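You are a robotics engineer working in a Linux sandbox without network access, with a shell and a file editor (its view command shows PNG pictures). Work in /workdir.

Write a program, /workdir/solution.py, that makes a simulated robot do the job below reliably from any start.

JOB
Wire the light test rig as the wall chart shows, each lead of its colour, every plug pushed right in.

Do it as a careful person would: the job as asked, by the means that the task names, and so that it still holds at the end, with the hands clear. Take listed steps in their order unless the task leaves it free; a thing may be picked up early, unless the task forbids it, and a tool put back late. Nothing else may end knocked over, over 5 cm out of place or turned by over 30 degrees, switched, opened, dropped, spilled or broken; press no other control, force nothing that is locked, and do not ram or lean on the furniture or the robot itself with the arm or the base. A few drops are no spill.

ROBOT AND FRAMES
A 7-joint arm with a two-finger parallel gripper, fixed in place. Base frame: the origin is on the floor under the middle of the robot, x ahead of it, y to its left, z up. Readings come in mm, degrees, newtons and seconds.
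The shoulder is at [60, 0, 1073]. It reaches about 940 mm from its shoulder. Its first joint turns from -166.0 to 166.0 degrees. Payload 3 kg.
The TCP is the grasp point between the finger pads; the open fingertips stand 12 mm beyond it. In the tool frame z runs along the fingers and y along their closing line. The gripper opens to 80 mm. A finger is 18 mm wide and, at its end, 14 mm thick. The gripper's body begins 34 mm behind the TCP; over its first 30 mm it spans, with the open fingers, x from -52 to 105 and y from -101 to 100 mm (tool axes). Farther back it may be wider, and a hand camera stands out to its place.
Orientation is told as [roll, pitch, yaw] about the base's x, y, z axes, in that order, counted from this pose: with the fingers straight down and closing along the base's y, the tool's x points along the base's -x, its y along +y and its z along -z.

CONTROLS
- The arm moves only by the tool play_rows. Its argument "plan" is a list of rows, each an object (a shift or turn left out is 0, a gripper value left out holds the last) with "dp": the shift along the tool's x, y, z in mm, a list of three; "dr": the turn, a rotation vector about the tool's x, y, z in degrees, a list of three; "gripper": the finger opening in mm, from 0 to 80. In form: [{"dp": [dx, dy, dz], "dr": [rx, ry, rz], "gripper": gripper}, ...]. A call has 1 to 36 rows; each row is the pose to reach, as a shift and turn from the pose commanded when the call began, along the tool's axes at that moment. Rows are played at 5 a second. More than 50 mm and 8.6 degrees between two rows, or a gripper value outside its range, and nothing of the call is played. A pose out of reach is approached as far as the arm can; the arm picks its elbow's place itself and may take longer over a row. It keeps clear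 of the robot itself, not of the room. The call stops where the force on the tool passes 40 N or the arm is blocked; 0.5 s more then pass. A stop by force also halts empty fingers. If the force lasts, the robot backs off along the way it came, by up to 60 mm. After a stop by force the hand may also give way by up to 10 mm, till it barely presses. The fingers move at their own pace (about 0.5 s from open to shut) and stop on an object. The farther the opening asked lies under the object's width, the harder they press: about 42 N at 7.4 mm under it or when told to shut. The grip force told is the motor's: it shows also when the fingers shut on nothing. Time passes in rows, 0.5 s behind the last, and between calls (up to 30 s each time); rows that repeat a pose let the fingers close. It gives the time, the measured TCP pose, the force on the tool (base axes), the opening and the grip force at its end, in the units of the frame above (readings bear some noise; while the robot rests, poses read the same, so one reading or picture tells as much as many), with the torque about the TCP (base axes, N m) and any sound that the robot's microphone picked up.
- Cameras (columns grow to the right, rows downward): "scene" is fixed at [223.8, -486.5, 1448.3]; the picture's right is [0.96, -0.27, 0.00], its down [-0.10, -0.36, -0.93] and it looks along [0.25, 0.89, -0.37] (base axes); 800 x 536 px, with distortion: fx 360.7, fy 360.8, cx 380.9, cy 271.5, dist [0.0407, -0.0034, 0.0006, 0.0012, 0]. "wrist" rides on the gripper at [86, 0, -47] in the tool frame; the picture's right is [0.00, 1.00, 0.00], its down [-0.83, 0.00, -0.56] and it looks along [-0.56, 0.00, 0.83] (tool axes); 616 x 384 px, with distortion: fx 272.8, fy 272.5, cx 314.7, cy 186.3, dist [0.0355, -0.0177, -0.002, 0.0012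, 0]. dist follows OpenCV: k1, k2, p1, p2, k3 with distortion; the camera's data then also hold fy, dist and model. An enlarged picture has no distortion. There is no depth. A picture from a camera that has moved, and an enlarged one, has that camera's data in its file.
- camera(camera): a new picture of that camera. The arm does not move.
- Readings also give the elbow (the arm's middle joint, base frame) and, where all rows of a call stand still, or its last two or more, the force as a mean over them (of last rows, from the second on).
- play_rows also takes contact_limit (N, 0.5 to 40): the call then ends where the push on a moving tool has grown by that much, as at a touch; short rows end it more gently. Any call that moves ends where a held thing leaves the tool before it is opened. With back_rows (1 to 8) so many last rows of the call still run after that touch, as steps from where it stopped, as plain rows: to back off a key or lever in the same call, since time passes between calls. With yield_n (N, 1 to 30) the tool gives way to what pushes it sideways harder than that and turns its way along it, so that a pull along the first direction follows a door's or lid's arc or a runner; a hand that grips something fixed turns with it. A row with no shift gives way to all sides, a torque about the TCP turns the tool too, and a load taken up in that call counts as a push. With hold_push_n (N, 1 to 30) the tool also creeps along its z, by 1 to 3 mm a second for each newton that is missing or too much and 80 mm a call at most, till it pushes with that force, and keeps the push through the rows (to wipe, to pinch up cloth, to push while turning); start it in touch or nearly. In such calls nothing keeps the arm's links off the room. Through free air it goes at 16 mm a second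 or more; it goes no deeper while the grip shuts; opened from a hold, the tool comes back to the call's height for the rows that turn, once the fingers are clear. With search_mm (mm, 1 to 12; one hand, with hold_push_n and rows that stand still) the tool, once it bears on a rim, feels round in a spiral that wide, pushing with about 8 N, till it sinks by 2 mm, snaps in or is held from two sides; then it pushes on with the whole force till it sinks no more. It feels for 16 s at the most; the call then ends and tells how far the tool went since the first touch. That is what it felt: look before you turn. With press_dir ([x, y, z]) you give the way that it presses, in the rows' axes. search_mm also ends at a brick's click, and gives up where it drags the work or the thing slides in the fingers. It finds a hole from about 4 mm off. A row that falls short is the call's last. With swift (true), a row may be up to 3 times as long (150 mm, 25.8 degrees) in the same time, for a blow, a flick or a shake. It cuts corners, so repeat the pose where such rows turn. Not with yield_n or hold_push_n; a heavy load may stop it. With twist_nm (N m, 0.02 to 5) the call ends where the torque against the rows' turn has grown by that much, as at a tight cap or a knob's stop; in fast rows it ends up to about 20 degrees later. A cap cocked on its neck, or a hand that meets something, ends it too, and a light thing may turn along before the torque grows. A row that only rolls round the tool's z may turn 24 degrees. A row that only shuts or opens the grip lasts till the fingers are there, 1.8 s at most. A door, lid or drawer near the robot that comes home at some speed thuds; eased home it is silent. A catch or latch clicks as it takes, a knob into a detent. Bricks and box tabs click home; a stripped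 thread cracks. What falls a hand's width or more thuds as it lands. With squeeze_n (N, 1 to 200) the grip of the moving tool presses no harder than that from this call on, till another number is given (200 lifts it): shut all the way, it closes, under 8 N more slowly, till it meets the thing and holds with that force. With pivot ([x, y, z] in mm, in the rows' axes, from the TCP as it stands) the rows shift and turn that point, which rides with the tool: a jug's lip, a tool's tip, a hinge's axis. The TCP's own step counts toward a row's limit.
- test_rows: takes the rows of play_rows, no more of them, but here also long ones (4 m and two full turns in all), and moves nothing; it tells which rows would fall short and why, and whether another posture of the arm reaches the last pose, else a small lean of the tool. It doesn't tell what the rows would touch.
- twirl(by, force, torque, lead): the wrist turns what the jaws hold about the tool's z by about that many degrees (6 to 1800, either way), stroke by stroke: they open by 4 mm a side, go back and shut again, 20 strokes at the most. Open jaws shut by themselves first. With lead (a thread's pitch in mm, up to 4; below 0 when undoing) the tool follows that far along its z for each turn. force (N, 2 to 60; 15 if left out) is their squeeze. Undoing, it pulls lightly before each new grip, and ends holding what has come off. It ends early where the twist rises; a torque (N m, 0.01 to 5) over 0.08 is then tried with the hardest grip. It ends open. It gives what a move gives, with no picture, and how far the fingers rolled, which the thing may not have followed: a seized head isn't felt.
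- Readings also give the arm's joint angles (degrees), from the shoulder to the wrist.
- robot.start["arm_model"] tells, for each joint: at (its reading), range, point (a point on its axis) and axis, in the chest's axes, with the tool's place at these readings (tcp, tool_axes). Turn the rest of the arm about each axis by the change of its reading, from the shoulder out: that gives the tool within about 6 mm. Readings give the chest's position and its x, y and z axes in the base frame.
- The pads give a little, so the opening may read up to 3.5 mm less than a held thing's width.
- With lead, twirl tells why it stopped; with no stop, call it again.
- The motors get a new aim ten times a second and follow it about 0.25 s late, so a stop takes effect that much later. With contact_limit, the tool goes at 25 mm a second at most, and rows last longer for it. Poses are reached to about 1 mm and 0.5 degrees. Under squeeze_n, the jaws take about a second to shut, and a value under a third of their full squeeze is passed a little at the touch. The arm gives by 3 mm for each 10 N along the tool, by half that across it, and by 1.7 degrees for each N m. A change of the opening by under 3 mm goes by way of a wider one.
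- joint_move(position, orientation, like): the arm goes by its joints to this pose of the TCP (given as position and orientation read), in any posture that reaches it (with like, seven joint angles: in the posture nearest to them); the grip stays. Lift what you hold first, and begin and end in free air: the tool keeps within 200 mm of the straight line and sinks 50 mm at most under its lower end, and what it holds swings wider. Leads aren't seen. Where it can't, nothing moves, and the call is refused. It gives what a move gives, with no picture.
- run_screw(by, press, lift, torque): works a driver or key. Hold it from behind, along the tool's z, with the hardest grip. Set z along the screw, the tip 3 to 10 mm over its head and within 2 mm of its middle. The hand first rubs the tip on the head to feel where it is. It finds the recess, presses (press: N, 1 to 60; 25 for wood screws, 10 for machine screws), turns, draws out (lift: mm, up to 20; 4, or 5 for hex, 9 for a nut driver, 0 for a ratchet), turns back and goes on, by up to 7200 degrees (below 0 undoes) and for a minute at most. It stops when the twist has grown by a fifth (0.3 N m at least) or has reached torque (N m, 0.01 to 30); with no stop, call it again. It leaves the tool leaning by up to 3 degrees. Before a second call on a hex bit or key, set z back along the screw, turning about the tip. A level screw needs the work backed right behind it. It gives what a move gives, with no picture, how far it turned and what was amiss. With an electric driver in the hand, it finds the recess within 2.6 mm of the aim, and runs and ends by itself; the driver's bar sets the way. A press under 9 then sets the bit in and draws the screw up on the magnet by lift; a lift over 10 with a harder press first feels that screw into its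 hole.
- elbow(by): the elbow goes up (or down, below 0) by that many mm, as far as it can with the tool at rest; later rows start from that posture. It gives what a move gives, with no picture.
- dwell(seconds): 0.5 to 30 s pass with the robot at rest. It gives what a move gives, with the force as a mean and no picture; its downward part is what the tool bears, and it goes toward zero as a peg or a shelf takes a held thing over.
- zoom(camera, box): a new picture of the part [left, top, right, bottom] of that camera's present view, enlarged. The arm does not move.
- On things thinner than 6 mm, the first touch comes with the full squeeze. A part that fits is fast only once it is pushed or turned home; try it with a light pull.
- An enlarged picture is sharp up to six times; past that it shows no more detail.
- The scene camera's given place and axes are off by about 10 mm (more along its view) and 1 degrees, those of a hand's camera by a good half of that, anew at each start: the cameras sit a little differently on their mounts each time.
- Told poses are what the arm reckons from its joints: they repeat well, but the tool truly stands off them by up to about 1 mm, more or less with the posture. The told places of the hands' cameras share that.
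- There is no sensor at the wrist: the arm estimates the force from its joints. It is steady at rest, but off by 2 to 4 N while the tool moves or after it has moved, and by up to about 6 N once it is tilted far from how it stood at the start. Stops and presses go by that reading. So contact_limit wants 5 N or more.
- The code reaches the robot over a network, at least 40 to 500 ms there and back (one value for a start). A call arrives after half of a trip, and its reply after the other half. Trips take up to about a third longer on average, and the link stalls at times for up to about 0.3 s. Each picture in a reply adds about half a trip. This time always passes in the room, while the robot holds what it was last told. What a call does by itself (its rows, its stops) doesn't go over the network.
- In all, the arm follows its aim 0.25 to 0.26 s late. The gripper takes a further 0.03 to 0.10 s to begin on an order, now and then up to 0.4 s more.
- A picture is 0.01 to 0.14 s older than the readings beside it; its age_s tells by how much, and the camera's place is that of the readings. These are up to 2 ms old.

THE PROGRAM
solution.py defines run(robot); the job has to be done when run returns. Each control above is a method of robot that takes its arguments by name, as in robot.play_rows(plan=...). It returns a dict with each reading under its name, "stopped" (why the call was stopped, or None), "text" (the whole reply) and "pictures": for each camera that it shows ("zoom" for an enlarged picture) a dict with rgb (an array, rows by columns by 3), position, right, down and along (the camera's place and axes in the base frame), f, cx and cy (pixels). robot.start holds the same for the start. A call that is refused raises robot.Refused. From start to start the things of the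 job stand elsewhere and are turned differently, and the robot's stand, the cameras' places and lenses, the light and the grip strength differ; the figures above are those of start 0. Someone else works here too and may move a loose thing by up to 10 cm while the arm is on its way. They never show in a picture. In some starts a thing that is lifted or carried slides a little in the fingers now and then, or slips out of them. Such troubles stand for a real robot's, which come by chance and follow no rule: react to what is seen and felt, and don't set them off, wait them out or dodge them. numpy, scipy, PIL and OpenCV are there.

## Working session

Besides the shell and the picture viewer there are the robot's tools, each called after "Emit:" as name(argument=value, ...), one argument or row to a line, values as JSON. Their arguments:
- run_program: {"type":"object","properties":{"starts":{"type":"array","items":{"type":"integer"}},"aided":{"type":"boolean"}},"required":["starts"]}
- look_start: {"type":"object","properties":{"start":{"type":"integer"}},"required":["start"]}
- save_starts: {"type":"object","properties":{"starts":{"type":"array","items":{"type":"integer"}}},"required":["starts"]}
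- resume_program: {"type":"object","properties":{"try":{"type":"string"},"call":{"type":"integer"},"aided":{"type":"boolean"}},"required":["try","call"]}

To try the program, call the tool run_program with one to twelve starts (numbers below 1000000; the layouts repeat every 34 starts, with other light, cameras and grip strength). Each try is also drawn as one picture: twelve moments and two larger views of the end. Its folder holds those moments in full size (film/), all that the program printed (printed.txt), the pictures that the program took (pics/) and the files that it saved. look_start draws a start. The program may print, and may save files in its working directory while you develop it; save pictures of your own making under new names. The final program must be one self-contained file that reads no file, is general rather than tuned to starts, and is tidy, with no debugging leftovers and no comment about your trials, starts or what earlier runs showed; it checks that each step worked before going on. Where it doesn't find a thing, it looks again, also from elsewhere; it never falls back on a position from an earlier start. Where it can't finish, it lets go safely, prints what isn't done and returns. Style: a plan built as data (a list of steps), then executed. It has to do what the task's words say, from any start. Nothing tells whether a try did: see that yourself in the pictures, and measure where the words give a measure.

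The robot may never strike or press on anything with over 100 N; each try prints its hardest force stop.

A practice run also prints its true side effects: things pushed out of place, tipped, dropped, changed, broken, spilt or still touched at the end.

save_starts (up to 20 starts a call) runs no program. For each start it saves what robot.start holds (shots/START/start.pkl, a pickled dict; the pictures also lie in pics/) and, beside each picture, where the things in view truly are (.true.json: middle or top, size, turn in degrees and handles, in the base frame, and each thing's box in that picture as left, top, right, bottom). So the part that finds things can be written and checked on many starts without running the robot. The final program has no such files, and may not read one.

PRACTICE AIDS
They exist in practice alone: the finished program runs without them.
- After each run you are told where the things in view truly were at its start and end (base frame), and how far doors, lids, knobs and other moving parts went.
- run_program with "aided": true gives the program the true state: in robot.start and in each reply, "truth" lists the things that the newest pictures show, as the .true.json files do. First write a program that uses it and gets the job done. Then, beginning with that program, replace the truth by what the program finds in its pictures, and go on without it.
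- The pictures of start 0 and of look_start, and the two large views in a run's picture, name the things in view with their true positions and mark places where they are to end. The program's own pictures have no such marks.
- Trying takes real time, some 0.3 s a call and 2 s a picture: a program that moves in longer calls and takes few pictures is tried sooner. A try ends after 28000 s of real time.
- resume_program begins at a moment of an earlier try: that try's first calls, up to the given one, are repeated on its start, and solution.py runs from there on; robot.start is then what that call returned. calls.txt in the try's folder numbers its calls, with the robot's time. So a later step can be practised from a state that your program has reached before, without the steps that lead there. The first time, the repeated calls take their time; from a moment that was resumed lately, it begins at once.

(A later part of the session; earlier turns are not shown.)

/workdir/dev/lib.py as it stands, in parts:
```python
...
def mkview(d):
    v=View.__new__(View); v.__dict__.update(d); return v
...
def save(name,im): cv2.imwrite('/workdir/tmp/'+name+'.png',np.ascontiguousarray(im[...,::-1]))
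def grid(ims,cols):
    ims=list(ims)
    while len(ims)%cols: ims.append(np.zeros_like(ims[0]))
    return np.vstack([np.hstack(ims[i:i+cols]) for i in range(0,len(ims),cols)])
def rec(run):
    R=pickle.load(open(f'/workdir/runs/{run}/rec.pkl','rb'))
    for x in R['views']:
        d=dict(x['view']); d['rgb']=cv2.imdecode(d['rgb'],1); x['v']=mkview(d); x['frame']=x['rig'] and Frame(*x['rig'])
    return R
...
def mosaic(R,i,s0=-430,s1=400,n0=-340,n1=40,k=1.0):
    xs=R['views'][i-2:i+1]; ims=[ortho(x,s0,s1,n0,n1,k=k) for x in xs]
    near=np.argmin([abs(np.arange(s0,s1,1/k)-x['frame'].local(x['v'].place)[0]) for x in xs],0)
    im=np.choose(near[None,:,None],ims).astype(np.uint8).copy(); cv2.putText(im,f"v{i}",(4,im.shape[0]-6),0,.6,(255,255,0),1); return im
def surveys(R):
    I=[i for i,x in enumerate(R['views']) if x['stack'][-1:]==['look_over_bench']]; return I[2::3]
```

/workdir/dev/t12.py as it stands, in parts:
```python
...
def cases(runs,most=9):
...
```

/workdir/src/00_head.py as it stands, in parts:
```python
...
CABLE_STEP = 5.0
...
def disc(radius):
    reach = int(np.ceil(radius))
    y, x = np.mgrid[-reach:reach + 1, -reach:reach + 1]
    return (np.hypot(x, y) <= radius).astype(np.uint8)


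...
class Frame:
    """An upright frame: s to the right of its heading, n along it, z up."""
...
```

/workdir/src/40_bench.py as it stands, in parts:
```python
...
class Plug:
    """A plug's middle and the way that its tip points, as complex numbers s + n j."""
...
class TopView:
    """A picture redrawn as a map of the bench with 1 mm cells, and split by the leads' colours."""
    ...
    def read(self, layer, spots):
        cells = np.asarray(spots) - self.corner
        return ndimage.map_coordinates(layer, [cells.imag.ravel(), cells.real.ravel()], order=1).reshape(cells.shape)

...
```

View /workdir/tmp/a.png

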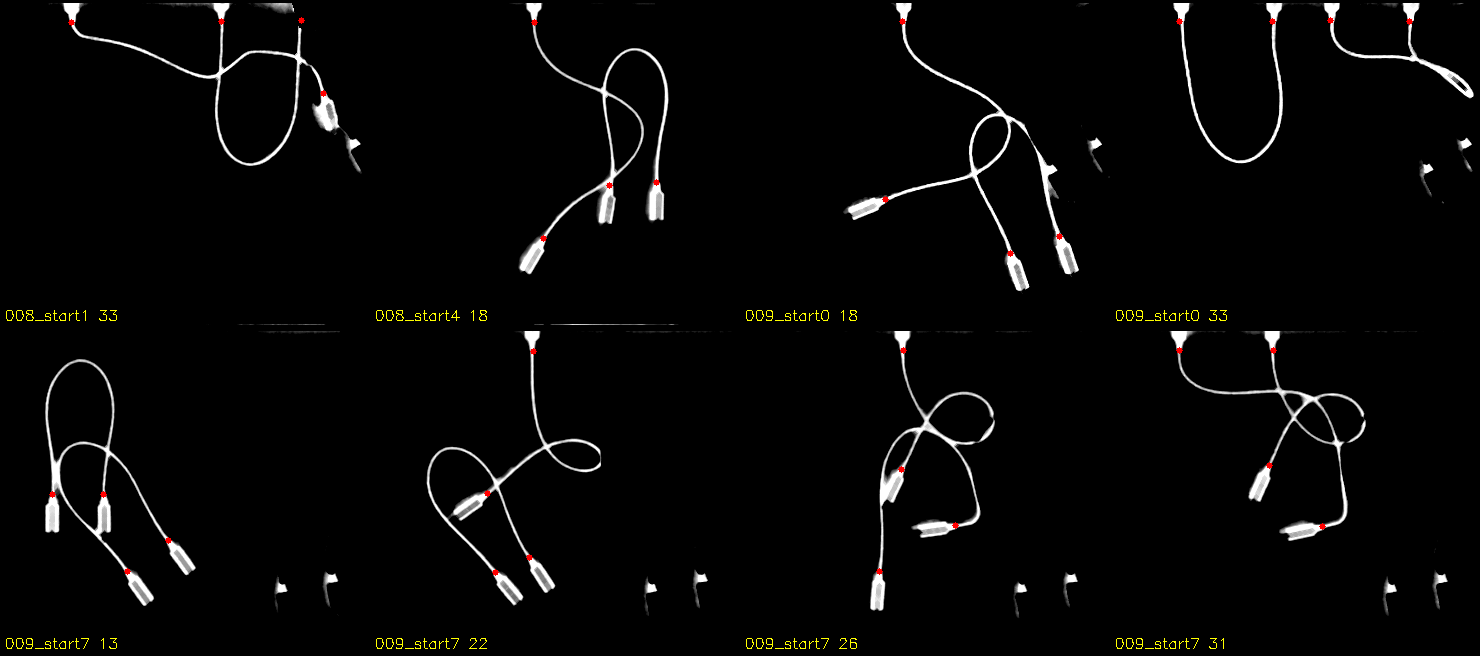

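```bash
cd /workdir && cat > dev/t14.py <<'E'
exec(open('/workdir/dev/lib.py').read())
import time
def load():
    for r,i,d,e in pickle.load(open('tmp/cases.pkl','rb')):
        t=TopView.__new__(TopView); t.__dict__.update(d); t.view=mkview(d['view']); t.rig=Frame(*d['rig'])
        yield r,i,t,[Plug(**{k:p[k] for k in ('colour','spot','way','likeness')}) for p in e]
P=dict(bend=2,jerk=4,look=5,cap=1.2,tol=3.0)
def follow(self, plug, length):
    drawn=self.paint[plug.colour]>0.45
    hidden=np.max([paint>0.3 for colour,paint in self.paint.items() if colour!=plug.colour]+[self.seen==0],0)
    off=np.minimum((ndimage.distance_transform_edt(~drawn)/P['tol'])**2, np.where(cv2.dilate(hidden.astype(np.uint8),disc(2)),0.4,P['cap']))
    turns=np.radians([-45,-32,-22,-15,-9,-4,0,4,9,15,22,32,45])
    courses,ways,bends,costs=np.array([[plug.tail]]),np.array([-plug.way]),np.zeros(1),np.zeros(1)
    for _ in range(int(length/CABLE_STEP)):
        ways=(ways[:,None]*np.exp(1j*turns))
        spots=courses[:,-1:]+ways*CABLE_STEP
        costs=(costs[:,None]+self.read(off,spots)+0.5*self.read(off,spots+ways*P['look'])+P['bend']*turns**2+P['jerk']*(turns-bends[:,None])**2).ravel()
        spots,ways,order=spots.ravel(),ways.ravel(),costs.argsort()
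        cells=np.round(spots/2.5)+1000*np.round(np.angle(ways)/0.2)
        kept=order[np.sort(np.unique(cells[order],return_index=True)[1])[:500]]
        courses=np.c_[courses[kept//len(turns)],spots[kept]]; ways,costs,bends=ways[kept],costs[kept],turns[kept%len(turns)]
        yield courses,ways,costs
def links(self,plugs):
    best={}
    for plug in plugs:
        for courses,ways,costs in follow(self,plug,400):
            length=CABLE_STEP*(courses.shape[1]-1)
            for other in plugs:
                arrival=costs+np.abs(courses[:,-1]-other.tail)/3+2*np.abs(ways-other.way)+max(abs(length-315)-35,0)/8
                key=frozenset((plug,other))
                if arrival.min()<best.get(key,(np.inf,))[0]: best[key]=arrival.min(),courses[arrival.argmin()]
    return best
def left_over(self,courses):
    drawn=(self.paint['black']>0.45).astype(np.uint8); drawn&=1-cv2.dilate(cv2.erode(drawn,disc(4)),disc(9))
    drawn[:,480:]=0
    for c in courses:
        c=c-self.corner; cv2.polylines(drawn,[np.c_[c.real,c.imag].round().astype(np.int32)],False,0,9)
    return drawn.sum()
if __name__=='__main__':
  for a in sys.argv[1:]: k,v=a.split('='); P[k]=float(v)
  ims=[]
  for run,i,top,e in load():
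    t=time.time(); L=links(top,e); out=[]; tot=[]
    for a,b,c,d in((0,1,2,3),(0,2,1,3),(0,3,1,2)):
        x,y=L[frozenset((e[a],e[b]))],L[frozenset((e[c],e[d]))]
        out.append((x[0],y[0],left_over(top,[x[1],y[1]])))
    m=min(o[2] for o in out); tot=[min(o[0],25)+min(o[1],25)+(o[2]-m)/30 for o in out]
    print(run,i,*[f"{a:.0f}+{b:.0f}+{(c-m)/30:.0f}" for a,b,c in out],f" margin {min(tot[1:])-tot[0]:.0f}",f"{time.time()-t:.1f}s")
E
python dev/t14.py
```

```text
008_start1 13 3+41+0 32+62+17 44+47+17  margin 40 0.4s
008_start1 18 9+34+6 22+18+6 10+24+0  margin -6 0.4s
008_start1 23 4+28+0 28+18+22 14+17+18  margin 19 0.4s
008_start1 28 13+4+24 29+59+35 8+13+0  margin -20 0.4s
008_start1 33 4+3+0 16+13+2 17+7+6  margin 23 0.6s
008_start1 38 3+2+0 20+10+18 7+9+0  margin 11 0.7s
008_start4 13 3+3+0 26+26+5 41+42+29  margin 49 0.5s
008_start4 18 2+3+0 9+8+0 5+7+1  margin 9 0.6s
008_start4 23 2+3+0 50+57+27 45+44+22  margin 67 0.5s
008_start4 28 2+4+1 67+64+40 42+43+0  margin 43 0.7s
008_start4 33 3+4+1 20+20+1 42+41+0  margin 33 0.4s
009_start0 13 3+3+0 54+47+9 64+60+31  margin 52 0.4s
009_start0 18 2+2+0 4+4+0 2+4+0  margin 2 0.4s
009_start0 23 3+2+0 60+73+23 59+64+28  margin 68 0.4s
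009_start0 28 2+9+0 69+68+10 38+40+10  margin 49 0.4s
009_start0 33 3+23+0 29+20+0 43+39+35  margin 18 0.5s
009_start1 13 2+40+0 32+62+16 44+47+16  margin 38 0.4s
009_start1 18 9+32+1 25+16+1 12+24+0  margin 1 0.4s
009_start1 23 3+42+0 24+12+19 12+17+15  margin 16 0.4s
009_start1 27 72+3+0 3+67+0 4+66+0  margin -0 0.4s
009_start1 31 28+3+0 21+7+13 9+16+13  margin 10 0.5s
009_start1 36 28+3+0 22+4+4 2+15+10  margin -1 0.5s
009_start4 13 3+2+0 26+25+5 41+42+26  margin 49 0.5s
009_start4 18 3+3+0 9+8+0 5+7+1  margin 9 0.4s
009_start4 23 3+3+0 50+55+28 49+42+19  margin 63 0.4s
009_start4 28 3+3+0 72+62+30 41+43+0  margin 44 0.4s
009_start4 33 2+3+0 20+20+0 40+41+0  margin 34 0.4s
009_start7 13 3+2+0 9+9+0 5+9+0  margin 10 0.4s
009_start7 17 33+3+0 28+8+7 21+8+8  margin 9 0.4s
009_start7 22 5+2+0 6+10+11 10+10+11  margin 20 0.4s
009_start7 26 5+4+0 8+17+12 11+26+21  margin 28 0.4s
009_start7 31 5+3+0 19+12+14 12+11+11  margin 26 0.6s
009_start7 36 21+3+0 23+28+6 18+30+4  margin 22 0.4s
009_start7 41 21+19+2 26+33+5 26+18+0  margin 1 0.4s
```

```bash
cd /workdir && sed -i "s/^    turns=np.radians(\[-45/    off=off-0.6\n&/; s/self.read(off,spots)+0.5\*self.read(off,spots+ways\*P\['look'\])/0.9+&/" dev/t14.py && for a in "" "jerk=8" "jerk=8 bend=1 tol=2.5" ; do python dev/t14.py $a | awk '{printf "%s ", $(NF-1)}'; echo; done; python dev/t14.py | grep -E "start1|start7 (17|36|41)"
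```

```text
49 19 26 9 8 11 49 8 67 43 35 52 2 68 50 18 49 20 57 -0 34 -16 49 9 63 44 36 10 11 11 20 13 22 -7 
48 18 54 8 6 11 47 10 65 42 36 52 1 68 47 23 49 22 51 1 32 -4 47 11 61 42 36 10 10 11 14 7 23 -7 
52 16 26 9 9 11 49 9 66 43 34 52 1 69 49 21 50 20 51 1 33 -13 48 11 64 44 35 9 10 12 13 9 27 -11 
008_start1 13 3+3+0 32+33+7 44+38+5  margin 49 0.5s
008_start1 18 9+2+0 22+15+1 7+24+0  margin 19 0.5s
008_start1 23 4+2+0 28+31+28 15+17+0  margin 26 0.4s
008_start1 28 5+4+0 15+44+13 8+10+1  margin 9 0.4s
008_start1 33 4+3+0 11+13+0 6+7+2  margin 8 0.4s
008_start1 38 3+2+0 12+10+16 7+9+0  margin 11 0.4s
009_start1 13 2+3+0 32+33+7 44+38+4  margin 49 0.4s
009_start1 18 9+3+0 22+15+0 6+24+2  margin 20 0.4s
009_start1 23 3+2+0 24+31+28 26+17+20  margin 57 0.4s
009_start1 27 72+3+0 3+67+0 4+66+0  margin -0 0.4s
009_start1 31 12+3+0 21+7+23 9+16+23  margin 34 0.4s
009_start1 36 28+3+13 21+4+0 2+18+17  margin -16 0.5s
009_start7 17 11+3+2 20+8+0 16+8+2  margin 11 0.4s
009_start7 36 17+3+0 23+14+13 18+13+11  margin 22 0.4s
009_start7 41 13+7+4 6+11+0 10+6+2  margin -7 0.4s
```

```bash
cd /workdir && cat > dev/fin.py <<'E'
exec(open('/workdir/dev/lib.py').read())
# fin.py cols k run[:index]...   last (or given) survey mosaics
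ims=[]
for a in sys.argv[3:]:
    run,*i=a.split(':'); R=rec(run); S=surveys(R); im=mosaic(R,S[int(i[0])] if i else S[-1],n0=-335,n1=30,k=float(sys.argv[2]))
    cv2.putText(im,run,(70,im.shape[0]-6),0,.5,(255,255,0),1); ims.append(im)
save('a',grid(ims,int(sys.argv[1])))
E
python dev/fin.py 2 0.9 008_start4 009_start4 008_start1 009_start1 009_start0 009_start7
```

```text
(no output)
```

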